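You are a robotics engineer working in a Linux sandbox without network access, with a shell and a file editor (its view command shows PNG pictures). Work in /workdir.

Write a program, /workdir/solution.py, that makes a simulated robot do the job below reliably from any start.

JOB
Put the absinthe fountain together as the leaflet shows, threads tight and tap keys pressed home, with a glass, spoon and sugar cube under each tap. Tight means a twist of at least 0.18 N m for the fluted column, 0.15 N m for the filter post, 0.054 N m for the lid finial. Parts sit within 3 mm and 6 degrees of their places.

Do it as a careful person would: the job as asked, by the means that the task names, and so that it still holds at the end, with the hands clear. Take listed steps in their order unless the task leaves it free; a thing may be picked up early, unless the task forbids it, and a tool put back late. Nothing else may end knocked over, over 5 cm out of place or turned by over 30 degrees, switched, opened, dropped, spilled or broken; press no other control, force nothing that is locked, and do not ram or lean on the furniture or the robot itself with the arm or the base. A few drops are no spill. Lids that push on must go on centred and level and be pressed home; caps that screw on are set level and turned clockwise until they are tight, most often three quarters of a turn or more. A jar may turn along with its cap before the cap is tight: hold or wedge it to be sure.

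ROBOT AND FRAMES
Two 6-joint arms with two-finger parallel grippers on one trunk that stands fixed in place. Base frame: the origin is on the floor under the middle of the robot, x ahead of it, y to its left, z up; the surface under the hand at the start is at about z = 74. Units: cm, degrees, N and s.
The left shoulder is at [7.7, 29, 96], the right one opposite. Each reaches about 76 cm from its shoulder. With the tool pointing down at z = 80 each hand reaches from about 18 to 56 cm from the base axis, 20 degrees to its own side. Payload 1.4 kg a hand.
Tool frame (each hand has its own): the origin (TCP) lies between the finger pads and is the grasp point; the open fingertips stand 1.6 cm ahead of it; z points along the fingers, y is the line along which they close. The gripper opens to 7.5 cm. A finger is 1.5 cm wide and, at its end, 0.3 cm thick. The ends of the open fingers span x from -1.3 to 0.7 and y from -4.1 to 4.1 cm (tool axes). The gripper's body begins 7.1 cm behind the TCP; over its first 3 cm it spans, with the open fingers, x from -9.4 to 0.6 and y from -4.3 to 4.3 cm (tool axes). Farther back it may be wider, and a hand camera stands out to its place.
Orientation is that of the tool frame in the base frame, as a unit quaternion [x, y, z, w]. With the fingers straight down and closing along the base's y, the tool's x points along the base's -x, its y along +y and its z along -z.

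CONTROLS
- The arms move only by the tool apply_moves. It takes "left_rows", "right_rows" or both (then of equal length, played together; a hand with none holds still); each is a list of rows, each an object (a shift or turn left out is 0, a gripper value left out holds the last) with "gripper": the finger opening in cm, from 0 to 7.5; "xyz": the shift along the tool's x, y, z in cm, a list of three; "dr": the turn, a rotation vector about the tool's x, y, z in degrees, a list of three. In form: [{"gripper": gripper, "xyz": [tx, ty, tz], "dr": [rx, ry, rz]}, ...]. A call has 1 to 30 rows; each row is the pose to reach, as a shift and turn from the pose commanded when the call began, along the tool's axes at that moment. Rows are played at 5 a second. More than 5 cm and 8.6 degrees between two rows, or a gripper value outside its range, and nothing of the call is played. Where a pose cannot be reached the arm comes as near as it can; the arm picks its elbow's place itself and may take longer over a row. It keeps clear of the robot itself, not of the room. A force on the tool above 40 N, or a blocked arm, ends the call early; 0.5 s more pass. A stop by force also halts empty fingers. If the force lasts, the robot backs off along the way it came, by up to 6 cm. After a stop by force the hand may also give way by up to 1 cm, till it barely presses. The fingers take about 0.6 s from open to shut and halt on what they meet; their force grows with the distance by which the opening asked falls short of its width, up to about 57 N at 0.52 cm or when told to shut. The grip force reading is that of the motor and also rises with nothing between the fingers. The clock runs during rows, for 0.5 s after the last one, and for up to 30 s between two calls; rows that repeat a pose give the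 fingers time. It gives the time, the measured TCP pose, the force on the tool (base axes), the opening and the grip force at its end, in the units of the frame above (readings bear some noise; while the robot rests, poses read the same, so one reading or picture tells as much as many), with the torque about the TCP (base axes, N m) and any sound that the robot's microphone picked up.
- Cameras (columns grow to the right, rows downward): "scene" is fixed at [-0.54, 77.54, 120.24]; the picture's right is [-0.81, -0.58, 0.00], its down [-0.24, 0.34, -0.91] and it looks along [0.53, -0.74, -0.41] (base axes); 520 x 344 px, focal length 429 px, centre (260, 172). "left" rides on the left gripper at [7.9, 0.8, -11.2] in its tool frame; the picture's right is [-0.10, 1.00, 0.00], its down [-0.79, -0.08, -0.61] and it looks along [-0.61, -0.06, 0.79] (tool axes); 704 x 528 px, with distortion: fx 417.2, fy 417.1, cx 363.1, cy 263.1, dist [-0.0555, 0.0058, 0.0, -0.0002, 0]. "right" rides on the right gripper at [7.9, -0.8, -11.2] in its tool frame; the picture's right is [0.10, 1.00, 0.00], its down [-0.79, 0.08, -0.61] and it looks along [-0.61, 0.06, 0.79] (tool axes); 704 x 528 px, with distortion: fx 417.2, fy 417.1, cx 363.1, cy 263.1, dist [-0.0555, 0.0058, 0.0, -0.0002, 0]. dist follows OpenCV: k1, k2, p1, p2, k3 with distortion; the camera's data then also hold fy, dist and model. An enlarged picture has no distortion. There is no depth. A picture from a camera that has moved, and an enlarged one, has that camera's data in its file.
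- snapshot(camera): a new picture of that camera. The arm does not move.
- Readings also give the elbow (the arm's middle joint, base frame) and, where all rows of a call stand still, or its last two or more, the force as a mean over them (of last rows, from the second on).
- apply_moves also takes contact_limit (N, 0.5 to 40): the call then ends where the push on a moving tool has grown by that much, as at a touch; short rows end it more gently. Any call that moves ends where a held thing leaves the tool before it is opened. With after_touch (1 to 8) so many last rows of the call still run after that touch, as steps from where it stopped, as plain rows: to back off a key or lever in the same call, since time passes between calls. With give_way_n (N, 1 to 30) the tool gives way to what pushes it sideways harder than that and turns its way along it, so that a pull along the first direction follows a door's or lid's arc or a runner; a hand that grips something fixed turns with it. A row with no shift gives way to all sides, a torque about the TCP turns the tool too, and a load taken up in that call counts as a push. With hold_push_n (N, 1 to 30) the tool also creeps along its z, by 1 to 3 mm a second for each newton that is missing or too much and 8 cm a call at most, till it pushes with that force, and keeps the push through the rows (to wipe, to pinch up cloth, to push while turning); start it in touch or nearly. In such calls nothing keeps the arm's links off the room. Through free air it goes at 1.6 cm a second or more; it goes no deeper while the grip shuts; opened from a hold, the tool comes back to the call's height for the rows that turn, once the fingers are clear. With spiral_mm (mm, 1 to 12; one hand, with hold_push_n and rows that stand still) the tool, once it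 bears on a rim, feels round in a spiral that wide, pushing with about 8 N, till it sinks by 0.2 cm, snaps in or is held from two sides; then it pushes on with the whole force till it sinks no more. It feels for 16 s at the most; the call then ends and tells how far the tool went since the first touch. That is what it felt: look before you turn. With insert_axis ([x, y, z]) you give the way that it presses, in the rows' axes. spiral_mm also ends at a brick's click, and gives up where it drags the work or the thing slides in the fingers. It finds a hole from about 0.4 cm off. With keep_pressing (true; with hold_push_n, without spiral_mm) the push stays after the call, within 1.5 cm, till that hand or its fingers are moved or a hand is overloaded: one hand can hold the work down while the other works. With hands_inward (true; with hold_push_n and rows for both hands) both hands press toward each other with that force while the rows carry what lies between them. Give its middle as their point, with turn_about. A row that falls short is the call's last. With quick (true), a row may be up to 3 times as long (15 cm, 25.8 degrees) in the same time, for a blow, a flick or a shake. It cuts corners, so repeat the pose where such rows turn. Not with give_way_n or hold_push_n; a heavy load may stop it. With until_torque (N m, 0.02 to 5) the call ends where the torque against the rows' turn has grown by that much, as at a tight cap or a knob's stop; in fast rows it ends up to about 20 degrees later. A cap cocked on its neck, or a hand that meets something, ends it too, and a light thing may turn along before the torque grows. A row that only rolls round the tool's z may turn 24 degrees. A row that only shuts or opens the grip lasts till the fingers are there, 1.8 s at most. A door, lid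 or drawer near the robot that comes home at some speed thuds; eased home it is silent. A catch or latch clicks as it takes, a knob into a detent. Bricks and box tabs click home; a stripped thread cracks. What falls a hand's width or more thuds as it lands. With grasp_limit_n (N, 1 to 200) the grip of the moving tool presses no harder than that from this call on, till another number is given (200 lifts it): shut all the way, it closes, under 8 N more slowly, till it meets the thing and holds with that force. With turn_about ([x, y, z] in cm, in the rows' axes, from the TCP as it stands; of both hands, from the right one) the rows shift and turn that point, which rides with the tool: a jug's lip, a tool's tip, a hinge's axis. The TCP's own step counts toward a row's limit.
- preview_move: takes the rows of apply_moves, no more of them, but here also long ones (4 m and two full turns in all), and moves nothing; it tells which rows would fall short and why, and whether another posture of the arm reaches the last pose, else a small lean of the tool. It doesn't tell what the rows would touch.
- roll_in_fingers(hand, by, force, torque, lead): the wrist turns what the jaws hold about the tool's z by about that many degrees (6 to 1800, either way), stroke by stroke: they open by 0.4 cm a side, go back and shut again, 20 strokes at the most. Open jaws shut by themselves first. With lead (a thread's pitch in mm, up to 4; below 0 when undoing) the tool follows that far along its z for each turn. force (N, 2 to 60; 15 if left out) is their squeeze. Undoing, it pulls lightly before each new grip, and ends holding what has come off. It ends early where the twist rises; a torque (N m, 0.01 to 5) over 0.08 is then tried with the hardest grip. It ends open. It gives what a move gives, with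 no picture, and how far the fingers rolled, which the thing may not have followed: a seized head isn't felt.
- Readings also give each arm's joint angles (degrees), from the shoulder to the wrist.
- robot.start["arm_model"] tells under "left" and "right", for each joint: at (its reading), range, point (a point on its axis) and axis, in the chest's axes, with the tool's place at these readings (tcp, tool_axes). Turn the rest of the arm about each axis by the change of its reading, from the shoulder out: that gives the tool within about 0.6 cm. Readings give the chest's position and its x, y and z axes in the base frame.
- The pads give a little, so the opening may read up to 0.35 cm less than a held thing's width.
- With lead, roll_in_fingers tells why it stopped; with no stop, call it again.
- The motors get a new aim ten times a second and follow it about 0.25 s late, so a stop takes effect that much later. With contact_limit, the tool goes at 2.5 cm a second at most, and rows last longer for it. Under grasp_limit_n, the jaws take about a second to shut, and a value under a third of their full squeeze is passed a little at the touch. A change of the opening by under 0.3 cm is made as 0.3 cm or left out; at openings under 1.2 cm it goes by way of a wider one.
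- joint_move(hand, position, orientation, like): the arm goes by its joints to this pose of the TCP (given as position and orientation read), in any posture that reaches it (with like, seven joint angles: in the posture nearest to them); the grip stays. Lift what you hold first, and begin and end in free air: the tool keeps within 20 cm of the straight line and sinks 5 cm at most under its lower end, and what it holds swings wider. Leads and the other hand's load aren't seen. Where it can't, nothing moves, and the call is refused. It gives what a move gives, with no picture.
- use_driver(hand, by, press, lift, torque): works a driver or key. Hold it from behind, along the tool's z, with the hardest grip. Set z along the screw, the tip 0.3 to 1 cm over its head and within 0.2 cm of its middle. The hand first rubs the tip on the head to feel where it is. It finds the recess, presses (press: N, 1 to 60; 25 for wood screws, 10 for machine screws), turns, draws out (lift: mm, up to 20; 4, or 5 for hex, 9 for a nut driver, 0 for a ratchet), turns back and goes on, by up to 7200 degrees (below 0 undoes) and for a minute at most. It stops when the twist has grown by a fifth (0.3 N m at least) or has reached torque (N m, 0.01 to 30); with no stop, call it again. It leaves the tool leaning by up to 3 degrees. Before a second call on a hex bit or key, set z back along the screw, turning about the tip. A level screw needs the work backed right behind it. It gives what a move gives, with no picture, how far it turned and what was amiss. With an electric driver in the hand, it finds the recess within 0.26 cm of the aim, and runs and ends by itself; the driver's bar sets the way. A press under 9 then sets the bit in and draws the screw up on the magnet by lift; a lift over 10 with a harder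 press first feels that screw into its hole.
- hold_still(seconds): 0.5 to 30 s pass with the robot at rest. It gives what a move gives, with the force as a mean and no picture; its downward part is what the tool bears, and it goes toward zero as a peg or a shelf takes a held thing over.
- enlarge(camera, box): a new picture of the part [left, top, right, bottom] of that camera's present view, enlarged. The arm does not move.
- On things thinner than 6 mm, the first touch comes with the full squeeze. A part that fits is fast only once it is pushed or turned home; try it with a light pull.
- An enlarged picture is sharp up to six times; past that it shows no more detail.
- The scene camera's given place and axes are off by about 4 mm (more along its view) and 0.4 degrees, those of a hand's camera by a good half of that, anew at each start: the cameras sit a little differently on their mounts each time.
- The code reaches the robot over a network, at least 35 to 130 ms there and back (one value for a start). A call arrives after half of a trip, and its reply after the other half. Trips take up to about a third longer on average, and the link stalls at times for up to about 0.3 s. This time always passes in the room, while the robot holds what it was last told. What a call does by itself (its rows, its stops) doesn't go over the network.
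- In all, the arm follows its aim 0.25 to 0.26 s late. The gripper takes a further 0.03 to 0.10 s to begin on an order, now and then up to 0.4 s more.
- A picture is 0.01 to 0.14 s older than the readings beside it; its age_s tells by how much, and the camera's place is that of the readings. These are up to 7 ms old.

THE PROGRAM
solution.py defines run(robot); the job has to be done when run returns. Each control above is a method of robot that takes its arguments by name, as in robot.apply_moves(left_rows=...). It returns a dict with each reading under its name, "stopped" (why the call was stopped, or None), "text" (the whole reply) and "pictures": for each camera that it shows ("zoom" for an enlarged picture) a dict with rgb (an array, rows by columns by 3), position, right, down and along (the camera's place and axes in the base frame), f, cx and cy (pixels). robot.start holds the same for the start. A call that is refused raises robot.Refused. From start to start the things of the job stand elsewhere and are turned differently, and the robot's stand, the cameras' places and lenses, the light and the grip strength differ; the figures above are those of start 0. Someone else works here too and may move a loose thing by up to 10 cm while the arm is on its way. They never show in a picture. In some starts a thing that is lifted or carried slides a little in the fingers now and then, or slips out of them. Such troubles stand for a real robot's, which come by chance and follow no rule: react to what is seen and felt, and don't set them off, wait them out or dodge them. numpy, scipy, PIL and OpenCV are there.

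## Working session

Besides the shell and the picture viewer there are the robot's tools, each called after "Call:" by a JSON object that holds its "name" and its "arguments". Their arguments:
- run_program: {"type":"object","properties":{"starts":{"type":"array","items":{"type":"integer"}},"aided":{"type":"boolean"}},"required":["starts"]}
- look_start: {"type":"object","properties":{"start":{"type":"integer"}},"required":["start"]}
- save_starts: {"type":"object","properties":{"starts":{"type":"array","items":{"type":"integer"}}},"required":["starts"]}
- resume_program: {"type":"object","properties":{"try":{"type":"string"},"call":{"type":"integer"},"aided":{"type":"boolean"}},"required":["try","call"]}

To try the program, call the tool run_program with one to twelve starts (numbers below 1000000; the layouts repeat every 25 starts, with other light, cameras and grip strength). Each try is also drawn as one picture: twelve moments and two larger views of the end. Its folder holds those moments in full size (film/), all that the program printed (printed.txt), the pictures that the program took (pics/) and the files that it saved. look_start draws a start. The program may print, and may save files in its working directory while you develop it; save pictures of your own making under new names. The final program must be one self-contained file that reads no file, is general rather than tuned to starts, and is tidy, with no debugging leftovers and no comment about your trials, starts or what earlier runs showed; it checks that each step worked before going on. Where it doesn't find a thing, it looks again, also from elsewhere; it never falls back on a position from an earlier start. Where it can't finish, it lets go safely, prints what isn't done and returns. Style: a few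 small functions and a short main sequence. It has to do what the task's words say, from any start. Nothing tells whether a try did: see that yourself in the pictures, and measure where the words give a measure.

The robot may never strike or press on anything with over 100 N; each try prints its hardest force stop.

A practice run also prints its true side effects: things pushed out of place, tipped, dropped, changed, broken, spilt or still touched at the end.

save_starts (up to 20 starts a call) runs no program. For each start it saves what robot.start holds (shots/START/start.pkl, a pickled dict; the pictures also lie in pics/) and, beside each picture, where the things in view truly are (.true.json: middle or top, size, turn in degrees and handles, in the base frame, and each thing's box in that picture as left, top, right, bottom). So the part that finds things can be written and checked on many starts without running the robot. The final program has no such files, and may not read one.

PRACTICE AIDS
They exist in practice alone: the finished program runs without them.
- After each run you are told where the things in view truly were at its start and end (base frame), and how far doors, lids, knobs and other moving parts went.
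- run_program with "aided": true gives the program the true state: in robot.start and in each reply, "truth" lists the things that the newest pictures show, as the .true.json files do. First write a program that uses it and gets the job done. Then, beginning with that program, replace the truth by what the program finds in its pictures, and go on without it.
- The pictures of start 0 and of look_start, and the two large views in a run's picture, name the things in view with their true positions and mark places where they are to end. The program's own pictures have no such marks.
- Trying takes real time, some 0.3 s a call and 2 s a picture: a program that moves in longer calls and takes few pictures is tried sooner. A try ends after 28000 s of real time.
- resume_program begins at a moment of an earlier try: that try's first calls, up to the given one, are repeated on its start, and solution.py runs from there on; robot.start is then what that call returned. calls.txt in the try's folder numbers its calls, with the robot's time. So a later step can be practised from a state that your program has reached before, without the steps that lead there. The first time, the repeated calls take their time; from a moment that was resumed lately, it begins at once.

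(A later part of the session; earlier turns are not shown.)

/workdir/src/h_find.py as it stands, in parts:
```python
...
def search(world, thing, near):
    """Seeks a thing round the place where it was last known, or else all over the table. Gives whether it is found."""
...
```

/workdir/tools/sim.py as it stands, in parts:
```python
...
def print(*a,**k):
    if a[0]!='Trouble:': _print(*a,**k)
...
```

Call:
{"name": "run_program", "arguments": {"starts": [4,14,15,19,26,35,25,27,28,30,32,34], "aided": true}}

```text
start 4: the program ran to its end; ended at 2129 s after 1156 calls; force stops 0; side effects: none; picture: runs/045_start4/film.png
truly, at the start (base frame, cm): marble plinth middle [39.0, -3.0, 76.5], turned -90.0 degrees; bell foot middle [30.8, 21.7, 75.1], turned 19.0 degrees; green knop middle [27.0, -0.8, 74.8], turned -75.0 degrees; tap crosspiece middle [19.9, -2.9, 75.5], turned 94.0 degrees; rubber gasket middle [29.4, -12.3, 75.6], turned -101.0 degrees; fountain bowl middle [60.4, 12.8, 78.5], turned -166.0 degrees; domed lid middle [56.9, 26.9, 76.2], turned 38.0 degrees; pewter saucer middle [34.5, -30.8, 74.7], turned -4.0 degrees; absinthe glass middle [45.7, -31.5, 79.2], turned 155.0 degrees; slotted spoon middle [19.8, -30.8, 75.6], turned -91.0 degrees; sugar cube middle [40.0, -24.7, 74.7], turned 147.0 degrees; pewter saucer middle [34.1, -39.7, 74.7], turned -55.0 degrees; absinthe glass middle [45.5, -41.7, 79.2], turned 143.0 degrees; slotted spoon middle [25.2, -30.9, 75.6], turned -91.0 degrees; sugar cube middle [27.5, 13.5, 74.7], turned 78.0 degrees; fluted column middle [18.2, 32.4, 84.6], turned -84.0 degrees
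truly, at the end (base frame, cm): marble plinth middle [39.1, -3.0, 76.5], turned -90.0 degrees; bell foot middle [39.0, -3.0, 76.7], turned -18.0 degrees; green knop middle [39.0, -3.0, 89.4], turned -49.0 degrees; tap crosspiece middle [39.1, -3.1, 91.7], turned -89.0 degrees; rubber gasket middle [39.1, -3.1, 93.4], turned -92.0 degrees; fountain bowl middle [39.1, -3.2, 98.2], turned 164.0 degrees; domed lid middle [39.1, -3.1, 104.2], turned -30.0 degrees; pewter saucer middle [39.1, 7.1, 75.8], turned -45.0 degrees; absinthe glass middle [39.1, 7.0, 80.6], turned -175.0 degrees; slotted spoon middle [36.4, -13.1, 86.0], turned -180.0 degrees; sugar cube middle [39.1, -13.1, 86.8], turned 90.0 degrees; pewter saucer middle [39.0, -13.1, 75.8], turned -28.0 degrees; absinthe glass middle [39.1, -13.1, 80.6], turned -111.0 degrees; slotted spoon middle [36.5, 6.9, 86.0], turned -180.0 degrees; sugar cube middle [39.3, 7.0, 86.8], turned -180.0 degrees; fluted column middle [39.1, -3.0, 86.6], turned -161.0 degrees
END []
{}
calls 1156 pics 342 real 2745 robot 2615 cpu 125 mem 434

start 14: the program ran to its end; ended at 2279 s after 1240 calls; force stops 0; side effects: none; picture: runs/045_start14/film.png
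truly, at the start (base frame, cm): marble plinth middle [41.4, 6.9, 76.5], turned -95.0 degrees; bell foot middle [28.8, 27.2, 75.1], turned -89.0 degrees; green knop middle [49.1, 29.9, 74.8], turned 27.0 degrees; tap crosspiece middle [21.0, 7.0, 75.5], turned -90.0 degrees; rubber gasket middle [30.6, 0.6, 75.6], turned -81.0 degrees; fountain bowl middle [62.0, 22.6, 78.5], turned -81.0 degrees; domed lid middle [33.0, 37.1, 76.2], turned -84.0 degrees; pewter saucer middle [53.5, 6.9, 74.7], turned -163.0 degrees; absinthe glass middle [46.7, -15.7, 79.2], turned 126.0 degrees; slotted spoon middle [18.9, -22.7, 75.6], turned -96.0 degrees; sugar cube middle [26.3, 16.2, 74.7], turned 146.0 degrees; pewter saucer middle [35.7, -25.8, 74.7], turned 83.0 degrees; absinthe glass middle [51.1, -32.7, 79.2], turned -40.0 degrees; slotted spoon middle [24.3, -23.2, 75.6], turned -96.0 degrees; sugar cube middle [28.5, -4.8, 74.7], turned 72.0 degrees; fluted column middle [19.1, 37.3, 84.6], turned -83.0 degrees
truly, at the end (base frame, cm): marble plinth middle [41.3, 6.8, 76.5], turned -96.0 degrees; bell foot middle [41.3, 6.9, 76.7], turned 172.0 degrees; tap crosspiece middle [41.4, 6.9, 91.7], turned -101.0 degrees; fountain bowl middle [41.2, 6.9, 98.2], turned -113.0 degrees; pewter saucer middle [42.4, 16.8, 75.8], turned -117.0 degrees; absinthe glass middle [42.4, 16.7, 80.6], turned 106.0 degrees; slotted spoon middle [37.6, -2.8, 86.0], turned 174.0 degrees; sugar cube middle [42.4, 16.7, 86.8], turned 85.0 degrees; pewter saucer middle [40.4, -3.2, 75.8], turned 95.0 degrees; absinthe glass middle [40.4, -3.1, 80.6], turned 21.0 degrees; sugar cube middle [40.3, -3.1, 86.8], turned 85.0 degrees; fluted column middle [41.3, 6.8, 86.6], turned -119.0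 degrees; peg board middle [19.9, 30.1, 75.4], turned -83.0 degrees; short tree arm middle [37.5, -52.0, 74.9], turned 0.0 degrees; spoon rack middle [22.0, -20.0, 74.7], turned -96.0 degrees; medium tree arm middle [43.5, -59.5, 74.9], turned 0.0 degrees
END []
{'a thing slipped from the fingers': 1, 'missed the spoon': 1}
calls 1240 pics 379 real 3025 robot 2803 cpu 122 mem 445

start 15: the program ran to its end; ended at 2205 s after 1221 calls; force stops 0; side effects: none; picture: runs/045_start15/film.png
truly, at the start (base frame, cm): marble plinth middle [43.3, -7.3, 76.5], turned -89.0 degrees; bell foot middle [34.8, 12.4, 75.1], turned -90.0 degrees; green knop middle [58.4, -13.0, 74.8], turned 83.0 degrees; tap crosspiece middle [23.2, -10.0, 75.5], turned -92.0 degrees; rubber gasket middle [31.7, -4.0, 75.6], turned -103.0 degrees; fountain bowl middle [67.4, 13.2, 78.5], turned 40.0 degrees; domed lid middle [42.5, 24.0, 76.2], turned -89.0 degrees; pewter saucer middle [60.1, -23.5, 74.7], turned 150.0 degrees; absinthe glass middle [50.6, -33.3, 79.2], turned 95.0 degrees; slotted spoon middle [23.1, -34.8, 75.6], turned -90.0 degrees; sugar cube middle [34.8, 1.4, 74.7], turned -159.0 degrees; pewter saucer middle [41.2, -43.1, 74.7], turned -117.0 degrees; absinthe glass middle [53.8, -41.4, 79.2], turned 2.0 degrees; slotted spoon middle [28.5, -34.8, 75.6], turned -90.0 degrees; sugar cube middle [40.1, -27.5, 74.7], turned -119.0 degrees; fluted column middle [36.0, 26.7, 76.5], turned -87.0 degrees
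truly, at the end (base frame, cm): marble plinth middle [43.3, -7.3, 76.5], turned -89.0 degrees; bell foot middle [43.3, -7.4, 76.7], turned -105.0 degrees; green knop middle [43.3, -7.3, 89.4], turned 102.0 degrees; tap crosspiece middle [43.3, -7.3, 91.7], turned -90.0 degrees; rubber gasket middle [43.3, -7.3, 93.4], turned -101.0 degrees; fountain bowl middle [43.3, -7.3, 98.2], turned 13.0 degrees; domed lid middle [43.5, -7.4, 104.2], turned -115.0 degrees; pewter saucer middle [43.2, 2.7, 75.8], turned 165.0 degrees; absinthe glass middle [43.2, 2.6, 80.6], turned 74.0 degrees; slotted spoon middle [40.8, -17.5, 86.0], turned -179.0 degrees; sugar cube middle [34.8, 1.4, 74.7], turned -159.0 degrees; pewter saucer middle [43.3, -17.4, 75.8], turned -74.0 degrees; absinthe glass middle [43.3, -17.3, 80.6], turned 69.0 degrees; slotted spoon middle [40.5, 2.6, 86.0], turned -179.0 degrees; sugar cube middle [40.1, -27.5, 74.7], turned -119.0 degrees; fluted column middle [43.3, -7.3, 86.6], turned -137.0 degrees
FAILED gave up on the sugar
{'found no free way': 1, 'found no way to move the sugar': 16}
calls 1221 pics 416 real 2983 robot 2655 cpu 204 mem 445

start 19: the program ran to its end; ended at 2990 s after 1524 calls; force stops 0; side effects: none; picture: runs/045_start19/film.png
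truly, at the start (base frame, cm): marble plinth middle [44.0, -8.0, 76.5], turned -90.0 degrees; bell foot middle [41.5, 11.6, 75.1], turned 5.0 degrees; green knop middle [53.3, -8.6, 74.8], turned -132.0 degrees; tap crosspiece middle [23.8, -6.2, 75.5], turned -84.0 degrees; rubber gasket middle [32.2, -18.8, 75.6], turned -92.0 degrees; fountain bowl middle [58.8, 6.2, 78.5], turned -25.0 degrees; domed lid middle [47.4, 21.9, 76.2], turned 171.0 degrees; pewter saucer middle [55.9, -17.0, 74.7], turned 116.0 degrees; absinthe glass middle [45.0, -34.0, 79.2], turned 96.0 degrees; slotted spoon middle [23.1, -36.0, 75.6], turned -97.0 degrees; sugar cube middle [44.5, -25.9, 74.7], turned -128.0 degrees; pewter saucer middle [38.9, -44.7, 74.7], turned -174.0 degrees; absinthe glass middle [51.7, -44.0, 79.2], turned -178.0 degrees; slotted spoon middle [28.5, -36.7, 75.6], turned -97.0 degrees; sugar cube middle [49.6, -27.0, 74.7], turned -69.0 degrees; fluted column middle [26.3, 24.8, 84.6], turned -66.0 degrees
truly, at the end (base frame, cm): marble plinth middle [44.0, -8.0, 76.5], turned -90.0 degrees; bell foot middle [44.0, -8.0, 76.7], turned -16.0 degrees; green knop middle [44.0, -8.1, 89.4], turned 162.0 degrees; tap crosspiece middle [44.0, -8.0, 91.7], turned -87.0 degrees; rubber gasket middle [44.0, -7.9, 93.4], turned -72.0 degrees; fountain bowl middle [43.9, -7.9, 98.2], turned -45.0 degrees; domed lid middle [43.8, -7.8, 104.2], turned 106.0 degrees; pewter saucer middle [44.1, 2.0, 75.8], turned 55.0 degrees; absinthe glass middle [49.5, 1.5, 77.5], turned -92.0 degrees; slotted spoon middle [23.1, -36.0, 75.6], turned -97.0 degrees; sugar cube middle [44.5, -25.9, 74.7], turned -128.0 degrees; pewter saucer middle [44.1, -18.1, 75.8], turned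 173.0 degrees; absinthe glass middle [44.0, -18.1, 80.6], turned -112.0 degrees; slotted spoon middle [41.5, -19.5, 86.0], turned -150.0 degrees; sugar cube middle [49.6, -27.0, 74.7], turned -69.0 degrees; fluted column middle [44.0, -8.0, 86.6], turned -158.0 degrees
FAILED can't find the glass
{'the post is not where it should be': 1, 'a thing slipped from the fingers': 1, 'the glass is not where it should be': 1, "can't find the glass": 3}
calls 1524 pics 510 real 3551 robot 3295 cpu 171 mem 437

start 26: the program ran to its end; ended at 2263 s after 1345 calls; force stops 0; side effects: none; picture: runs/045_start26/film.png
truly, at the start (base frame, cm): marble plinth middle [59.9, -19.1, 76.5], turned -91.0 degrees; bell foot middle [41.9, -8.3, 75.1], turned 126.0 degrees; green knop middle [38.5, 0.8, 74.8], turned 65.0 degrees; tap crosspiece middle [30.1, -18.1, 75.5], turned -79.0 degrees; rubber gasket middle [47.9, -16.9, 75.6], turned -63.0 degrees; fountain bowl middle [66.0, 6.6, 78.5], turned -66.0 degrees; domed lid middle [46.4, 14.4, 76.2], turned 23.0 degrees; pewter saucer middle [43.8, -39.3, 74.7], turned -3.0 degrees; absinthe glass middle [44.2, -29.6, 79.2], turned -125.0 degrees; slotted spoon middle [30.8, -42.3, 75.6], turned -90.0 degrees; sugar cube middle [30.8, -52.3, 74.7], turned -141.0 degrees; pewter saucer middle [50.8, -51.4, 74.7], turned -124.0 degrees; absinthe glass middle [59.0, -41.9, 79.2], turned 1.0 degrees; slotted spoon middle [36.2, -42.3, 75.6], turned -90.0 degrees; sugar cube middle [46.2, -22.6, 74.7], turned 127.0 degrees; fluted column middle [32.0, 21.2, 84.6], turned -90.0 degrees
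truly, at the end (base frame, cm): marble plinth middle [59.9, -19.1, 76.5], turned -91.0 degrees; bell foot middle [59.9, -19.1, 76.7], turned 104.0 degrees; green knop middle [59.9, -19.1, 89.4], turned 33.0 degrees; tap crosspiece middle [59.9, -19.2, 91.7], turned -91.0 degrees; rubber gasket middle [59.9, -19.1, 93.4], turned -54.0 degrees; fountain bowl middle [59.9, -19.1, 98.2], turned -87.0 degrees; domed lid middle [59.8, -19.2, 104.2], turned -32.0 degrees; pewter saucer middle [59.9, -9.2, 75.8], turned -50.0 degrees; absinthe glass middle [59.9, -9.1, 80.6], turned -108.0 degrees; slotted spoon middle [57.1, -29.2, 86.0], turned 179.0 degrees; sugar cube middle [59.9, -29.5, 86.8], turned 178.0 degrees; pewter saucer middle [59.8, -29.1, 75.8], turned -36.0 degrees; absinthe glass middle [59.9, -29.2, 80.6], turned 27.0 degrees; slotted spoon middle [57.1, -9.1, 86.0], turned 180.0 degrees; sugar cube middle [60.0, -9.2, 86.8], turned 179.0 degrees; fluted column middle [59.9, -19.1, 86.6], turned -163.0 degrees
END []
{'missed the key': 1}
calls 1345 pics 402 real 3291 robot 3005 cpu 95 mem 428

start 35: the program ran to its end; ended at 2122 s after 1215 calls; force stops 0; side effects: none; picture: runs/045_start35/film.png
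truly, at the start (base frame, cm): marble plinth middle [47.4, -1.6, 76.5], turned -86.0 degrees; bell foot middle [52.6, 19.4, 75.1], turned 85.0 degrees; green knop middle [57.8, -5.7, 74.8], turned -76.0 degrees; tap crosspiece middle [31.6, -4.6, 75.5], turned -92.0 degrees; rubber gasket middle [37.4, -10.3, 75.6], turned -95.0 degrees; fountain bowl middle [64.8, 15.2, 78.5], turned 112.0 degrees; domed lid middle [55.4, 33.0, 76.2], turned 62.0 degrees; pewter saucer middle [43.4, -23.3, 74.7], turned -168.0 degrees; absinthe glass middle [59.4, -17.1, 79.2], turned 66.0 degrees; slotted spoon middle [27.8, -28.3, 75.6], turned -87.0 degrees; sugar cube middle [25.9, 2.0, 74.7], turned 93.0 degrees; pewter saucer middle [43.2, -32.2, 74.7], turned 164.0 degrees; absinthe glass middle [59.8, -39.5, 79.2], turned 158.0 degrees; slotted spoon middle [33.2, -28.0, 75.6], turned -87.0 degrees; sugar cube middle [52.9, -25.1, 74.7], turned -94.0 degrees; fluted column middle [28.3, 30.3, 84.6], turned -81.0 degrees
truly, at the end (base frame, cm): marble plinth middle [47.4, -1.7, 76.5], turned -86.0 degrees; bell foot middle [47.4, -1.6, 76.7], turned 61.0 degrees; green knop middle [47.4, -1.7, 89.4], turned -69.0 degrees; tap crosspiece middle [47.4, -1.7, 91.7], turned -90.0 degrees; rubber gasket middle [47.4, -1.7, 93.4], turned -88.0 degrees; fountain bowl middle [47.4, -1.8, 98.2], turned 78.0 degrees; domed lid middle [47.4, -1.7, 104.2], turned -8.0 degrees; pewter saucer middle [46.6, 8.3, 75.8], turned -122.0 degrees; absinthe glass middle [46.6, 8.4, 80.6], turned 48.0 degrees; slotted spoon middle [45.5, -11.9, 86.0], turned -176.0 degrees; sugar cube middle [46.8, 8.4, 86.8], turned 5.0 degrees; pewter saucer middle [48.0, -11.7, 75.8], turned -135.0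 degrees; absinthe glass middle [48.1, -11.6, 80.6], turned -172.0 degrees; slotted spoon middle [44.0, 8.0, 86.0], turned -176.0 degrees; sugar cube middle [48.4, -11.7, 86.8], turned -176.0 degrees; fluted column middle [47.4, -1.7, 86.6], turned -139.0 degrees
END []
{}
calls 1215 pics 370 real 2880 robot 2628 cpu 109 mem 452

start 25: the program ran to its end; ended at 3105 s after 1822 calls; force stops 0; side effects: none; picture: runs/045_start25/film.png
truly, at the start (base frame, cm): marble plinth middle [54.0, 7.0, 76.5], turned -90.0 degrees; bell foot middle [43.0, 9.7, 75.1], turned 174.0 degrees; green knop middle [65.6, 1.1, 74.8], turned 30.0 degrees; tap crosspiece middle [33.5, 8.1, 75.5], turned 76.0 degrees; rubber gasket middle [42.3, -1.1, 75.6], turned -101.0 degrees; fountain bowl middle [69.8, 25.1, 78.5], turned 88.0 degrees; domed lid middle [48.3, 39.9, 76.2], turned 90.0 degrees; pewter saucer middle [37.9, -9.8, 74.7], turned 92.0 degrees; absinthe glass middle [61.0, -21.5, 79.2], turned 178.0 degrees; slotted spoon middle [34.7, -26.3, 75.6], turned -86.0 degrees; sugar cube middle [44.7, 15.4, 74.7], turned 108.0 degrees; pewter saucer middle [70.6, -23.9, 74.7], turned -114.0 degrees; absinthe glass middle [68.4, -6.5, 79.2], turned 103.0 degrees; slotted spoon middle [40.1, -25.9, 75.6], turned -86.0 degrees; sugar cube middle [66.1, 11.7, 74.7], turned -121.0 degrees; fluted column middle [37.0, 41.2, 84.6], turned -90.0 degrees
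truly, at the end (base frame, cm): marble plinth middle [54.0, 7.0, 76.5], turned -90.0 degrees; bell foot middle [53.9, 6.9, 76.7], turned 169.0 degrees; green knop middle [54.1, 7.0, 89.4], turned 36.0 degrees; tap crosspiece middle [54.1, 6.9, 91.7], turned 83.0 degrees; fountain bowl middle [54.1, 7.0, 98.2], turned 59.0 degrees; domed lid middle [54.0, 6.9, 104.2], turned 32.0 degrees; pewter saucer middle [54.1, 17.0, 75.8], turned 128.0 degrees; absinthe glass middle [54.0, -3.0, 80.6], turned -56.0 degrees; slotted spoon middle [51.3, -3.0, 86.0], turned 180.0 degrees; sugar cube middle [54.0, 17.0, 86.8], turned 90.0 degrees; pewter saucer middle [53.9, -3.0, 75.8], turned -23.0 degrees; absinthe glass middle [54.1, 17.0, 80.6], turned 106.0 degrees; slotted spoon middle [51.3, 17.0, 86.0], turned -180.0 degrees; sugar cube middle [54.0, -3.0, 86.8], turned 0.0 degrees; fluted column middle [54.0, 7.0, 86.6], turned -143.0 degrees; filter post middle [54.0, 7.0, 98.0], turned 103.0 degrees
END []
{'a thing slipped from the fingers': 7}
calls 1822 pics 544 real 4225 robot 3806 cpu 173 mem 453

start 27: the program ran to its end; ended at 2799 s after 1521 calls; force stops 0; side effects: none; picture: runs/045_start27/film.png
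truly, at the start (base frame, cm): marble plinth middle [49.0, 2.0, 76.5], turned -90.0 degrees; bell foot middle [39.1, 22.1, 75.1], turned -3.0 degrees; green knop middle [30.5, 12.4, 74.8], turned -57.0 degrees; tap crosspiece middle [29.4, -6.8, 75.5], turned -102.0 degrees; rubber gasket middle [36.9, -3.0, 75.6], turned -84.0 degrees; fountain bowl middle [63.5, 29.4, 78.5], turned 107.0 degrees; domed lid middle [43.0, 32.7, 76.2], turned -86.0 degrees; pewter saucer middle [46.0, -22.0, 74.7], turned -33.0 degrees; absinthe glass middle [63.0, -1.4, 79.2], turned 75.0 degrees; slotted spoon middle [30.7, -27.1, 75.6], turned -89.0 degrees; sugar cube middle [59.1, -14.1, 74.7], turned -16.0 degrees; pewter saucer middle [63.3, -20.2, 74.7], turned -87.0 degrees; absinthe glass middle [59.9, -31.1, 79.2], turned 143.0 degrees; slotted spoon middle [36.1, -27.1, 75.6], turned -89.0 degrees; sugar cube middle [57.9, 14.6, 74.7], turned -135.0 degrees; fluted column middle [28.5, 34.4, 84.6], turned -86.0 degrees
truly, at the end (base frame, cm): marble plinth middle [49.0, 2.0, 76.5], turned -90.0 degrees; bell foot middle [48.9, 2.0, 76.7], turned -21.0 degrees; tap crosspiece middle [49.0, 2.0, 91.7], turned -84.0 degrees; fountain bowl middle [49.0, 2.1, 98.2], turned 73.0 degrees; domed lid middle [48.9, 2.1, 104.2], turned -166.0 degrees; pewter saucer middle [49.1, -8.1, 75.8], turned -76.0 degrees; absinthe glass middle [48.9, 11.9, 80.6], turned 5.0 degrees; slotted spoon middle [46.0, -12.8, 75.8], turned 133.0 degrees; sugar cube middle [59.1, -14.1, 74.7], turned -16.0 degrees; pewter saucer middle [48.9, 12.0, 75.8], turned -60.0 degrees; absinthe glass middle [49.1, -8.1, 80.6], turned 169.0 degrees; slotted spoon middle [46.2, 11.9, 86.0], turned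 -180.0 degrees; fluted column middle [49.0, 2.0, 86.6], turned -143.0 degrees; lid finial middle [48.9, 2.1, 107.1], turned 160.0 degrees; tap key middle [48.1, 11.9, 93.5], turned -84.0 degrees; tap key middle [50.0, -8.0, 93.5], turned 97.0 degrees
FAILED gave up on the spoon
{'a thing slipped from the fingers': 4, 'the bowl does not go in': 1, 'found no way to move the spoon': 14}
calls 1521 pics 504 real 3850 robot 3474 cpu 157 mem 452

start 28: the program ran to its end; ended at 2399 s after 1307 calls; force stops 0; side effects: none; picture: runs/045_start28/film.png
truly, at the start (base frame, cm): marble plinth middle [48.2, -2.8, 76.5], turned -84.0 degrees; bell foot middle [46.9, 18.9, 75.1], turned 115.0 degrees; green knop middle [37.3, 8.5, 74.8], turned 140.0 degrees; tap crosspiece middle [31.0, -3.0, 75.5], turned -90.0 degrees; rubber gasket middle [36.9, -10.0, 75.6], turned -86.0 degrees; fountain bowl middle [58.2, 22.5, 78.5], turned 175.0 degrees; domed lid middle [42.3, 30.0, 76.2], turned -173.0 degrees; pewter saucer middle [45.2, -38.7, 74.7], turned -1.0 degrees; absinthe glass middle [61.9, -31.1, 79.2], turned 45.0 degrees; slotted spoon middle [28.6, -35.5, 75.6], turned -90.0 degrees; sugar cube middle [38.1, -21.0, 74.7], turned -87.0 degrees; pewter saucer middle [48.4, -23.5, 74.7], turned -174.0 degrees; absinthe glass middle [62.3, -9.1, 79.2], turned -130.0 degrees; slotted spoon middle [34.0, -35.5, 75.6], turned -90.0 degrees; sugar cube middle [66.8, -17.3, 74.7], turned -28.0 degrees; fluted column middle [30.6, 30.5, 84.6], turned -94.0 degrees
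truly, at the end (base frame, cm): marble plinth middle [48.2, -2.8, 76.5], turned -84.0 degrees; bell foot middle [48.2, -2.8, 76.7], turned 88.0 degrees; green knop middle [48.2, -2.9, 89.4], turned 125.0 degrees; tap crosspiece middle [48.3, -2.9, 91.7], turned -83.0 degrees; rubber gasket middle [48.3, -2.9, 93.4], turned -72.0 degrees; fountain bowl middle [48.3, -2.9, 98.2], turned 144.0 degrees; domed lid middle [48.3, -3.0, 104.2], turned 174.0 degrees; pewter saucer middle [49.2, -12.8, 75.8], turned -17.0 degrees; absinthe glass middle [49.2, -12.9, 80.6], turned 68.0 degrees; slotted spoon middle [46.5, -13.1, 86.0], turned -174.0 degrees; sugar cube middle [49.1, -12.8, 86.8], turned -85.0 degrees; pewter saucer middle [47.2, 7.1, 75.8], turned -166.0 degrees; absinthe glass middle [47.2, 7.1, 80.6], turned 174.0 degrees; slotted spoon middle [44.6, 6.7, 86.0], turned -174.0 degrees; sugar cube middle [47.4, 7.1, 86.8], turned -88.0 degrees; fluted column middle [48.2, -2.8, 86.6], turned -95.0 degrees
END []
{'a thing slipped from the fingers': 4, 'the key is not where it should be': 1, 'a place is out of reach': 1}
calls 1307 pics 403 real 3007 robot 2864 cpu 111 mem 454

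start 30: the program ran to its end; ended at 994 s after 500 calls; force stops 0; side effects: none; picture: runs/045_start30/film.png
truly, at the start (base frame, cm): marble plinth middle [44.0, 2.0, 76.5], turned -90.0 degrees; bell foot middle [40.3, 22.7, 75.1], turned -113.0 degrees; green knop middle [55.3, 4.7, 74.8], turned 110.0 degrees; tap crosspiece middle [24.7, 3.5, 75.5], turned -94.0 degrees; rubber gasket middle [30.7, -6.1, 75.6], turned -94.0 degrees; fountain bowl middle [65.8, 20.7, 78.5], turned -166.0 degrees; domed lid middle [39.2, 37.9, 76.2], turned -41.0 degrees; pewter saucer middle [46.6, -20.7, 74.7], turned -38.0 degrees; absinthe glass middle [58.4, -12.5, 79.2], turned -63.0 degrees; slotted spoon middle [24.9, -27.5, 75.6], turned -83.0 degrees; sugar cube middle [28.5, -14.6, 74.7], turned -140.0 degrees; pewter saucer middle [43.0, -33.5, 74.7], turned -25.0 degrees; absinthe glass middle [52.8, -34.6, 79.2], turned 8.0 degrees; slotted spoon middle [30.2, -26.8, 75.6], turned -83.0 degrees; sugar cube middle [28.8, 17.6, 74.7], turned -53.0 degrees; fluted column middle [28.1, 37.6, 84.6], turned -94.0 degrees
truly, at the end (base frame, cm): marble plinth middle [44.0, 2.0, 76.5], turned -90.0 degrees; bell foot middle [44.0, 2.0, 76.7], turned -136.0 degrees; tap crosspiece middle [44.0, 1.9, 91.7], turned -89.0 degrees; rubber gasket middle [44.0, 2.0, 93.4], turned -85.0 degrees; fountain bowl middle [44.0, 1.9, 98.2], turned 168.0 degrees; domed lid middle [39.2, 37.9, 76.2], turned -41.0 degrees; pewter saucer middle [46.6, -20.7, 74.7], turned -38.0 degrees; absinthe glass middle [58.4, -12.5, 79.2], turned -63.0 degrees; slotted spoon middle [24.9, -27.5, 75.6], turned -83.0 degrees; sugar cube middle [28.5, -14.6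, 74.7], turned -140.0 degrees; pewter saucer middle [43.0, -33.5, 74.7], turned -25.0 degrees; absinthe glass middle [52.8, -34.6, 79.2], turned 8.0 degrees; slotted spoon middle [30.2, -26.8, 75.6], turned -83.0 degrees; sugar cube middle [29.1, 18.2, 74.7], turned -78.0 degrees; fluted column middle [44.0, 2.0, 86.6], turned 127.0 degrees; filter post middle [23.7, 16.6, 75.2], turned -53.0 degrees
FAILED gave up on the post
{'the crosspiece is not where it should be': 1, 'a thing slipped from the fingers': 3, 'a place is out of reach': 14, 'the arm fell short': 1, 'something holds the hand back': 1}
calls 500 pics 178 real 1045 robot 841 cpu 197 mem 449

start 32: the program ran to its end; ended at 2415 s after 1285 calls; force stops 0; side effects: none; picture: runs/045_start32/film.png
truly, at the start (base frame, cm): marble plinth middle [44.0, 7.0, 76.5], turned -90.0 degrees; bell foot middle [60.8, 36.3, 75.1], turned -90.0 degrees; green knop middle [51.3, 38.5, 74.8], turned 38.0 degrees; tap crosspiece middle [23.4, 7.9, 75.5], turned -91.0 degrees; rubber gasket middle [32.0, 4.1, 75.6], turned -119.0 degrees; fountain bowl middle [61.5, 19.4, 78.5], turned -31.0 degrees; domed lid middle [40.4, 35.7, 76.2], turned -68.0 degrees; pewter saucer middle [60.1, 5.9, 74.7], turned 81.0 degrees; absinthe glass middle [60.1, -28.4, 79.2], turned 98.0 degrees; slotted spoon middle [24.8, -23.0, 75.6], turned -81.0 degrees; sugar cube middle [38.7, -29.8, 74.7], turned -58.0 degrees; pewter saucer middle [39.0, -18.2, 74.7], turned 176.0 degrees; absinthe glass middle [49.6, -22.6, 79.2], turned -160.0 degrees; slotted spoon middle [30.1, -22.1, 75.6], turned -81.0 degrees; sugar cube middle [53.7, -15.5, 74.7], turned -136.0 degrees; fluted column middle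 [27.6, 38.7, 84.6], turned -89.0 degrees
truly, at the end (base frame, cm): marble plinth middle [44.0, 7.0, 76.5], turned -90.0 degrees; bell foot middle [44.1, 7.0, 76.7], turned -129.0 degrees; green knop middle [44.0, 7.0, 89.4], turned -5.0 degrees; tap crosspiece middle [44.0, 7.0, 91.7], turned -88.0 degrees; rubber gasket middle [44.0, 6.9, 93.4], turned -134.0 degrees; fountain bowl middle [43.9, 7.0, 98.2], turned -51.0 degrees; domed lid middle [43.9, 7.1, 104.2], turned -171.0 degrees; pewter saucer middle [43.9, 17.0, 75.8], turned 59.0 degrees; absinthe glass middle [44.0, -3.1, 80.6], turned 131.0 degrees; slotted spoon middle [41.4, -3.1, 86.0], turned 180.0 degrees; sugar cube middle [44.0, -3.1, 86.8], turned -90.0 degrees; pewter saucer middle [43.9, -3.0, 75.8], turned -134.0 degrees; absinthe glass middle [44.0, 16.9, 80.6], turned -158.0 degrees; slotted spoon middle [41.2, 17.0, 86.0], turned -180.0 degrees; sugar cube middle [44.1, 16.9, 86.8], turned 178.0 degrees; fluted column middle [44.0, 7.0, 86.6], turned 114.0 degrees
END []
{'a thing slipped from the fingers': 3, 'the knop is not where it should be': 1, 'a place is out of reach': 1}
calls 1285 pics 400 real 2928 robot 2741 cpu 126 mem 450

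start 34: the program ran to its end; ended at 2768 s after 1642 calls; force stops 0; side effects: none; picture: runs/045_start34/film.png
truly, at the start (base frame, cm): marble plinth middle [53.5, 3.6, 76.5], turned -91.0 degrees; bell foot middle [72.0, 31.6, 75.1], turned -55.0 degrees; green knop middle [67.4, 4.7, 74.8], turned 146.0 degrees; tap crosspiece middle [32.3, 1.1, 75.5], turned 101.0 degrees; rubber gasket middle [42.9, 4.1, 75.6], turned -103.0 degrees; fountain bowl middle [70.8, 19.2, 78.5], turned 177.0 degrees; domed lid middle [50.7, 29.9, 76.2], turned 162.0 degrees; pewter saucer middle [65.3, -5.0, 74.7], turned -22.0 degrees; absinthe glass middle [55.3, -17.2, 79.2], turned 163.0 degrees; slotted spoon middle [37.5, -26.9, 75.6], turned -89.0 degrees; sugar cube middle [44.9, -6.0, 74.7], turned -63.0 degrees; pewter saucer middle [55.8, -30.3, 74.7], turned 83.0 degrees; absinthe glass middle [67.7, -28.9, 79.2], turned 121.0 degrees; slotted spoon middle [42.9, -26.8, 75.6], turned -89.0 degrees; sugar cube middle [40.9, -16.4, 74.7], turned 12.0 degrees; fluted column middle [37.8, 35.6, 84.6], turned -89.0 degrees
truly, at the end (base frame, cm): marble plinth middle [53.5, 3.6, 76.5], turned -91.0 degrees; bell foot middle [53.4, 3.6, 76.7], turned -87.0 degrees; green knop middle [53.5, 3.6, 89.4], turned 133.0 degrees; tap crosspiece middle [53.6, 3.5, 91.7], turned 74.0 degrees; rubber gasket middle [53.6, 3.5, 93.4], turned -138.0 degrees; fountain bowl middle [53.4, 3.6, 98.2], turned 146.0 degrees; domed lid middle [53.3, 3.6, 104.2], turned 50.0 degrees; pewter saucer middle [53.6, 13.6, 75.8], turned 28.0 degrees; absinthe glass middle [53.5, 13.7, 80.6], turned 164.0 degrees; slotted spoon middle [50.7, -6.6, 86.0],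 turned 179.0 degrees; sugar cube middle [53.6, 13.6, 86.8], turned -2.0 degrees; pewter saucer middle [53.3, -6.4, 75.8], turned 149.0 degrees; absinthe glass middle [53.5, -6.5, 80.6], turned -142.0 degrees; slotted spoon middle [50.8, 13.7, 86.0], turned 179.0 degrees; sugar cube middle [53.4, -6.4, 86.8], turned 90.0 degrees; fluted column middle [53.5, 3.6, 86.6], turned -137.0 degrees
END []
{'a thing slipped from the fingers': 3, 'the crosspiece is not where it should be': 1, 'the bowl does not go in': 1, 'a place is out of reach': 1}
calls 1642 pics 471 real 3988 robot 3679 cpu 141 mem 444
```

```bash
cd /workdir
sort -k2 -n /tmp/mem.log | tail -2; for s in 14 35 25 27 34; do echo "== $s"; grep -a -E "YAW|CHECKPOINT|MISHAP|off crosspiece|carry crosspiece" runs/045_start$s/log.txt | python3 -c "
import sys,re
last='';out=[]
for l in sys.stdin:
    l=l.strip()
    if 'YAW' in l:
        m=re.search(r\"'crosspiece': (-?[\d.]+)\",l); c=re.search(r\"'column': (-?[\d.]+)\",l)
        if m or c: out.append(l.split()[0]+('x'+m.group(1)[:-2] if m else '')+('c'+c.group(1)[:-2] if c else ''))
    elif 'CHECKPOINT' in l: out.append('<'+l.split()[-1]+'>')
    else: out.append('{'+l[:110]+'}')
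s=' '.join(out); i=s.find('<knop'); j=s.find('<saucer'); print(s[i:j])
"; done
```

```text
18:43:25 1855 1.24
18:40:55 1870 1.09
== 14
<knop> {[253] carry crosspiece off [ 0.09 -0.18 -0.13  0.08  0.09  0.02]} <crosspiece> {[282] carry crosspiece off [ 0.1  -0.09  1.07  0.05  0.01 -0.05]} <crosspiece> <gasket> <bowl> <post> <post> [492]x-97c-117 [498]x-98c-118 <postdone> {[519] MISHAP a thing slipped from the fingers ['attempt', 'mount', 'mount', 'carry', 'deliver', 'insert', 'sta} <lid> <finial> [652]x-99 [658]c-119 [661]x-100 <finialdone> [695]x-101 <key> <keydone> {[741] MISHAP the key may have rolled ['attempt', 'mount', 'mount', 'carry', 'deliver']} <key> <keydone> 
== 35
<knop> {[241] carry crosspiece off [-0.03  0.03 -0.02 -0.01 -0.02  0.03]} <crosspiece> <gasket> <bowl> <post> <post> [444]x-86 [446]x-85 [447]x-86 [483]x-84c-134 [488]x-87c-136 [493]x-86 [494]x-91c-140 <postdone> [528]x-90 <lid> {[547] MISHAP the finial may have rolled ['attempt', 'mount', 'mount', 'carry', 'deliver']} <finial> [625]x-91 [627]x-90 [628]x-91 <finialdone> {[687] MISHAP the key may have rolled ['attempt', 'mount', 'mount', 'carry', 'deliver']} <key> <keydone> {[784] MISHAP the key may have rolled ['attempt', 'mount', 'mount', 'carry', 'deliver']} [835]x-90 [836]c-139 <key> <keydone> 
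== 25
<knop> {[277] MISHAP a thing slipped from the fingers ['attempt', 'mount', 'mount', 'carry', 'deliver', 'insert', 'sta} <knop> {[396] carry crosspiece off [-0.11 -0.03  0.21 -0.05 -0.02  0.03]} <crosspiece> <gasket> <bowl> <post> {[592] MISHAP a thing slipped from the fingers ['attempt', 'mount', 'mount', 'carry', 'deliver', 'insert', 'sta} <post> <post> <post> <postdone> {[812] MISHAP a thing slipped from the fingers ['attempt', 'mount', 'mount', 'carry', 'deliver', 'insert', 'sta} {[845] MISHAP a thing slipped from the fingers ['attempt', 'mount', 'mount', 'carry', 'pick', 'pick', 'glide', } {[882] MISHAP a thing slipped from the fingers ['attempt', 'mount', 'mount', 'carry', 'deliver', 'insert', 'sta} <lid> {[968] MISHAP the finial may have rolled ['attempt', 'mount', 'mount', 'carry', 'deliver']} <finial> <finialdone> <key> <keydone> <key> <keydone> 
== 27
<knop> {[329] carry crosspiece off [-0.15 -0.09  0.27  0.01  0.03  0.01]} <crosspiece> <gasket> [399]x-88 [415]x-87 [423]x-86 [437]x-85 [446]x-84 [467]x-83 {[470] MISHAP the bowl does not go in ['attempt', 'mount', 'mount', 'carry', 'deliver', 'insert']} <bowl> <post> <post> [647]x-80c-139 [650]x-81c-140 [656]x-84c-143 [657]x-83 <postdone> <lid> <finial> [762]x-84 <finialdone> {[808] MISHAP a thing slipped from the fingers ['attempt', 'mount', 'mount', 'carry', 'deliver', 'insert', 'sta} {[847] MISHAP the key may have rolled ['attempt', 'mount', 'mount', 'carry', 'deliver']} [893]x-85 <key> [914]x-84 <keydone> {[940] MISHAP the key may have rolled ['attempt', 'mount', 'mount', 'carry', 'deliver']} <key> <keydone> {[1027] MISHAP a thing slipped from the fingers ['attempt', 'mount', 'mount', 'carry', 'deliver', 'set_down', '} 
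== 34
<knop> {[284] MISHAP a thing slipped from the fingers ['attempt', 'mount', 'mount', 'carry', 'deliver', 'insert', 'sta} {[315] MISHAP the crosspiece is not where it should be ['attempt', 'mount', 'mount', 'carry', 'pick', 'pick', '} {[383] carry crosspiece off [ 0.21 -0.05  0.37 -0.    0.05  0.01]} <crosspiece> <gasket> [451]x90 [457]x89 [461]x88 [551]x82 [556]x81 [557]x80 [559]x79 [561]x77 {[564] MISHAP the bowl does not go in ['attempt', 'mount', 'mount', 'carry', 'deliver', 'insert']} [601]x76 <bowl> {[670] MISHAP a thing slipped from the fingers ['attempt', 'mount', 'mount', 'carry', 'deliver', 'set_down', 'a} <post> <post> <post> [890]x75c-137 [896]x74c-138 <postdone> <lid> {[950] MISHAP a thing slipped from the fingers ['attempt', 'mount', 'mount', 'carry', 'deliver', 'insert', 'sta} <finial> [1056]x73 <finialdone> {[1088] MISHAP the key may have rolled ['attempt', 'mount', 'mount', 'carry', 'deliver']} [1144]c-137 <key> <keydone> [1211]x74 <key> <keydone> 
```

```bash
cd /workdir; cat tools/seg.sh; for s in 35 27; do echo == $s; grep -a -E "stroke|TEXT|YAW|CHECKPOINT (column|post)" runs/045_start$s/log.txt | awk '/CHECKPOINT columndone/{c=1} {print}' | cut -c1-150 > /tmp/x.txt; n=$(grep -n "CHECKPOINT columndone" /tmp/x.txt | cut -d: -f1); sed -n "$((n-8)),${n}p" /tmp/x.txt; n=$(grep -n "CHECKPOINT postdone" /tmp/x.txt | cut -d: -f1); sed -n "$((n-16)),${n}p" /tmp/x.txt; done
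```

```text
#!/bin/bash
# seg.sh RUN from to [pattern to drop]
awk -F'[][]' -v a=$2 -v b=$3 '$2>=a && $2<=b' runs/$1/log.txt | grep -vE "${4:-TRUTH}" | cut -c1-${W:-120} | sed -E 's/  +/ /g; s/\[ /[/g'
== 35
[145] stroke Tz 0 h 0.213
[148] stroke Tz 0 h 0.165
[151] stroke Tz 0 h 0.117
[156] stroke Tz 0 h 0.085
[158] TEXT stopped in row 13 (right hand): the torque grew by the amount asked; the commanded pose is now the measured one
[160] stroke Tz 1 h 0.060
[164] TEXT stopped in row 3 (right hand): the torque grew by the amount asked; the commanded pose is now the measured one
[166] stroke Tz 1 h 0.077
[171] CHECKPOINT columndone
[459] stroke Tz 0 h 0.307
[462] stroke Tz 0 h 0.265
[467] stroke Tz 0 h 0.209
[470] stroke Tz 0 h 0.168
[473] stroke Tz 0 h 0.126
[478] stroke Tz 0 h 0.082
[481] stroke Tz 0 h 0.040
[483] YAW {'knop': -63.0, 'crosspiece': -84.0, 'bowl': 84.0, 'column': -134.0}
[484] stroke Tz 0 h 0.000
[488] YAW {'knop': -65.0, 'crosspiece': -87.0, 'bowl': 81.0, 'column': -136.0}
[488] TEXT stopped in row 4 (right hand): the torque grew by the amount asked; the commanded pose is now the measured one
[490] stroke Tz 1 h -0.013
[493] YAW {'crosspiece': -86.0}
[494] YAW {'knop': -69.0, 'crosspiece': -91.0, 'bowl': 77.0, 'column': -140.0}
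[494] TEXT stopped in row 2 (right hand): the torque grew by the amount asked; the commanded pose is now the measured one
[496] stroke Tz 1 h -0.005
[501] CHECKPOINT postdone
== 27
[220] stroke Tz 0 h 0.186
[223] stroke Tz 0 h 0.138
[226] stroke Tz 0 h 0.090
[231] stroke Tz 0 h 0.051
[233] TEXT stopped in row 13 (left hand): the torque grew by the amount asked; the commanded pose is now the measured one
[235] stroke Tz 1 h 0.026
[239] TEXT stopped in row 3 (left hand): the torque grew by the amount asked; the commanded pose is now the measured one
[241] stroke Tz 1 h 0.048
[246] CHECKPOINT columndone
[621] stroke Tz 0 h 0.282
[626] stroke Tz 0 h 0.246
[629] stroke Tz 0 h 0.207
[632] stroke Tz 0 h 0.167
[637] stroke Tz 0 h 0.124
[640] stroke Tz 0 h 0.085
[643] stroke Tz 0 h 0.045
[647] YAW {'knop': -71.0, 'crosspiece': -80.0, 'bowl': 78.0, 'column': -139.0}
[648] stroke Tz 0 h 0.000
[650] YAW {'knop': -72.0, 'crosspiece': -81.0, 'bowl': 77.0, 'column': -140.0}
[650] TEXT stopped in row 3 (left hand): the torque grew by the amount asked; the commanded pose is now the measured one
[652] stroke Tz 1 h 0.000
[656] YAW {'knop': -74.0, 'crosspiece': -84.0, 'bowl': 74.0, 'column': -143.0}
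[656] TEXT stopped in row 2 (left hand): the torque grew by the amount asked; the commanded pose is now the measured one
[657] YAW {'crosspiece': -83.0}
[658] stroke Tz 1 h -0.001
[663] CHECKPOINT postdone
```

```bash
cd /workdir; sed -n 480,496p runs/045_start35/calls.txt | cut -c1-260; echo; grep -a -n "" runs/045_start34/log.txt | grep -a -E "\[(4[3-9][0-9]|5[0-9][0-9]|60[0-5])\]" | grep -a -v -E "see |TRUTH|travel|slide" | cut -d: -f2- | cut -c1-130 | head -90
```

```text
480 891.6 s apply_moves
481 897.2 s apply_moves
482 898.6 s apply_moves
483 906.4 s apply_moves
484 911.6 s apply_moves
485 911.7 s enlarge
486 911.8 s enlarge
487 913.2 s apply_moves
488 915.0 s apply_moves
489 915.8 s joint_move
490 917.8 s apply_moves
491 917.9 s enlarge
492 918.0 s enlarge
493 919.7 s apply_moves
494 920.6 s apply_moves
495 921.4 s joint_move
496 922.6 s apply_moves

[430] YAW {'bowl': -178.0}
[431] YAW {'bowl': 157.0}
[448] align [-0.01 -0.08  0.02  0.01 -0.04  0.04]
[449] lower to 1.00 () got 0.96 lateral [-0.04  0.  ]
[450] lower to 0.00 (0.7, 0.4) got 0.52 lateral [ 0.01 -0.07]
[451] YAW {'crosspiece': 90.0}
[451] lower to 0.00 (2, 0.4) got 0.52 lateral [-0.02 -0.06]
[452] lower to 0.00 (4, 0.4) got 0.39 lateral [-0.05 -0.06]
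[453] feel_round 0.30 got 0.70 lateral [0.18 0.07]
[454] YAW {'knop': 137.0}
[454] lower to 1.00 () got 0.96 lateral [-0.01  0.02]
[455] lower to 0.00 (0.7, 0.4) got 0.59 lateral [ 0.04 -0.02]
[456] lower to 0.00 (2, 0.4) got 0.53 lateral [ 0.   -0.02]
[457] YAW {'crosspiece': 89.0}
[457] lower to 0.00 (4, 0.4) got 0.43 lateral [-0.06 -0.14]
[458] feel_round 0.55 got 0.73 lateral [ 0.19 -0.01]
[459] lower to 1.00 () got 0.90 lateral [ 0.01 -0.02]
[460] lower to 0.00 (0.7, 0.4) got 0.63 lateral [0.03 0.03]
[461] YAW {'knop': 136.0, 'crosspiece': 88.0}
[461] lower to 0.00 (2, 0.4) got 0.55 lateral [-0.01  0.03]
[462] lower to 0.00 (4, 0.4) got 0.44 lateral [-0.07 -0.03]
[473] align [-0.04  0.13 -0.01 -0.05 -0.01  0.04]
[474] lower to 1.00 () got 1.00 lateral [-0.09  0.01]
[475] lower to 0.00 (0.7, 0.4) got 0.61 lateral [-0.04 -0.05]
[476] lower to 0.00 (2, 0.4) got 0.52 lateral [-0.06 -0.08]
[477] lower to 0.00 (4, 0.4) got 0.44 lateral [-0.07 -0.06]
[478] feel_round 0.30 got 0.71 lateral [ 0.17 -0.17]
[479] lower to 1.00 () got 0.98 lateral [ 0.06 -0.21]
[480] lower to 0.00 (0.7, 0.4) got 0.64 lateral [ 0.03 -0.13]
[481] lower to 0.00 (2, 0.4) got 0.58 lateral [ 0.04 -0.14]
[482] lower to 0.00 (4, 0.4) got 0.48 lateral [-0.02 -0.17]
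[483] feel_round 0.55 got 0.75 lateral [ 0.17 -0.13]
[484] lower to 1.00 () got 0.87 lateral [-0.01 -0.17]
[485] lower to 0.00 (0.7, 0.4) got 0.62 lateral [ 0.02 -0.12]
[486] lower to 0.00 (2, 0.4) got 0.57 lateral [-0.02 -0.15]
[487] lower to 0.00 (4, 0.4) got 0.45 lateral [-0.07 -0.17]
[513] align [ 0.13 -0.1   0.   -0.04 -0.02 -0.02]
[514] lower to 1.00 () got 0.99 lateral [-0.05 -0.05]
[515] lower to 0.00 (0.7, 0.4) got 0.71 lateral [ 0.05 -0.02]
[516] lower to 0.00 (2, 0.4) got 0.65 lateral [-0.01 -0.12]
[517] lower to 0.00 (4, 0.4) got 0.55 lateral [-0.04 -0.18]
[518] feel_round 0.30 got 0.83 lateral [ 0.05 -0.  ]
[519] lower to 1.00 () got 0.87 lateral [0.04 0.04]
[520] lower to 0.00 (0.7, 0.4) got 0.70 lateral [0.06 0.04]
[521] lower to 0.00 (2, 0.4) got 0.63 lateral [ 0.02 -0.11]
[522] lower to 0.00 (4, 0.4) got 0.56 lateral [-0.01 -0.16]
[523] feel_round 0.55 got 0.86 lateral [ 0.02 -0.15]
[524] lower to 1.00 () got 0.84 lateral [ 0.04 -0.06]
[525] lower to 0.00 (0.7, 0.4) got 0.72 lateral [ 0.08 -0.03]
[526] lower to 0.00 (2, 0.4) got 0.65 lateral [ 0.02 -0.06]
[527] lower to 0.00 (4, 0.4) got 0.58 lateral [-0.03 -0.07]
[549] align [-0.05  0.   -0.13  0.03 -0.02 -0.03]
[550] lower to 1.00 () got 1.03 lateral [-0.05 -0.02]
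[551] YAW {'crosspiece': 82.0}
[551] lower to 0.00 (0.7, 0.4) got 0.61 lateral [0.18 0.04]
[552] lower to 0.00 (2, 0.4) got 0.55 lateral [ 0.15 -0.01]
[553] lower to 0.00 (4, 0.4) got 0.42 lateral [ 0.05 -0.1 ]
[554] feel_round 0.30 got 0.71 lateral [ 0.18 -0.01]
[555] lower to 1.00 () got 1.00 lateral [ 0.03 -0.01]
[556] YAW {'crosspiece': 81.0}
[556] lower to 0.00 (0.7, 0.4) got 0.62 lateral [ 0.05 -0.01]
[557] YAW {'knop': 135.0, 'crosspiece': 80.0}
[557] lower to 0.00 (2, 0.4) got 0.53 lateral [0.02 0.01]
[558] lower to 0.00 (4, 0.4) got 0.45 lateral [-0.   -0.01]
[559] YAW {'crosspiece': 79.0}
[559] feel_round 0.55 got 0.77 lateral [ 0.18 -0.14]
[560] lower to 1.00 () got 1.01 lateral [-0.02 -0.15]
[561] YAW {'crosspiece': 77.0}
[561] lower to 0.00 (0.7, 0.4) got 0.56 lateral [ 0.19 -0.05]
[562] lower to 0.00 (2, 0.4) got 0.52 lateral [ 0.16 -0.08]
[563] lower to 0.00 (4, 0.4) got 0.42 lateral [ 0.09 -0.07]
[564] carry FAILED the bowl does not go in
[564] MISHAP the bowl does not go in ['attempt', 'mount', 'mount', 'carry', 'deliver', 'insert']
[570] grip left (1.48,) -> 1.48 0.2N
[573] next_move bowl left fit pitch 38 merit 0.3 to goal
[580] grip left (0, 25) -> 0.50 24.8N
[581] grip left (0,) -> 0.50 24.5N
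[583] weight bowl 2.27 in hand off [-0.76  1.59 -0.01 -0.34 -0.1   0.1 ]
[584] YAW {'bowl': 149.0}
[594] align [-0.47  0.12  0.03  0.03  0.    0.16]
[595] lower to 1.00 () got 0.96 lateral [0.01 0.05]
[596] lower to 0.00 (0.7, 0.4) got 0.60 lateral [0.05 0.03]
[597] lower to 0.00 (2, 0.4) got 0.52 lateral [0.1  0.07]
[598] lower to 0.00 (4, 0.4) got 0.46 lateral [-0.01  0.09]
[599] feel_round 0.30 got 0.66 lateral [-0.03  0.06]
[600] lower to 1.00 () got 1.13 lateral [-0.01  0.05]
[601] YAW {'knop': 134.0, 'crosspiece': 76.0}
[601] lower to 0.00 (0.7, 0.4) got 0.57 lateral [0.02 0.02]
[602] lower to 0.00 (2, 0.4) got 0.49 lateral [-0.02  0.03]
[603] lower to 0.00 (4, 0.4) got 0.44 lateral [0.   0.09]
```

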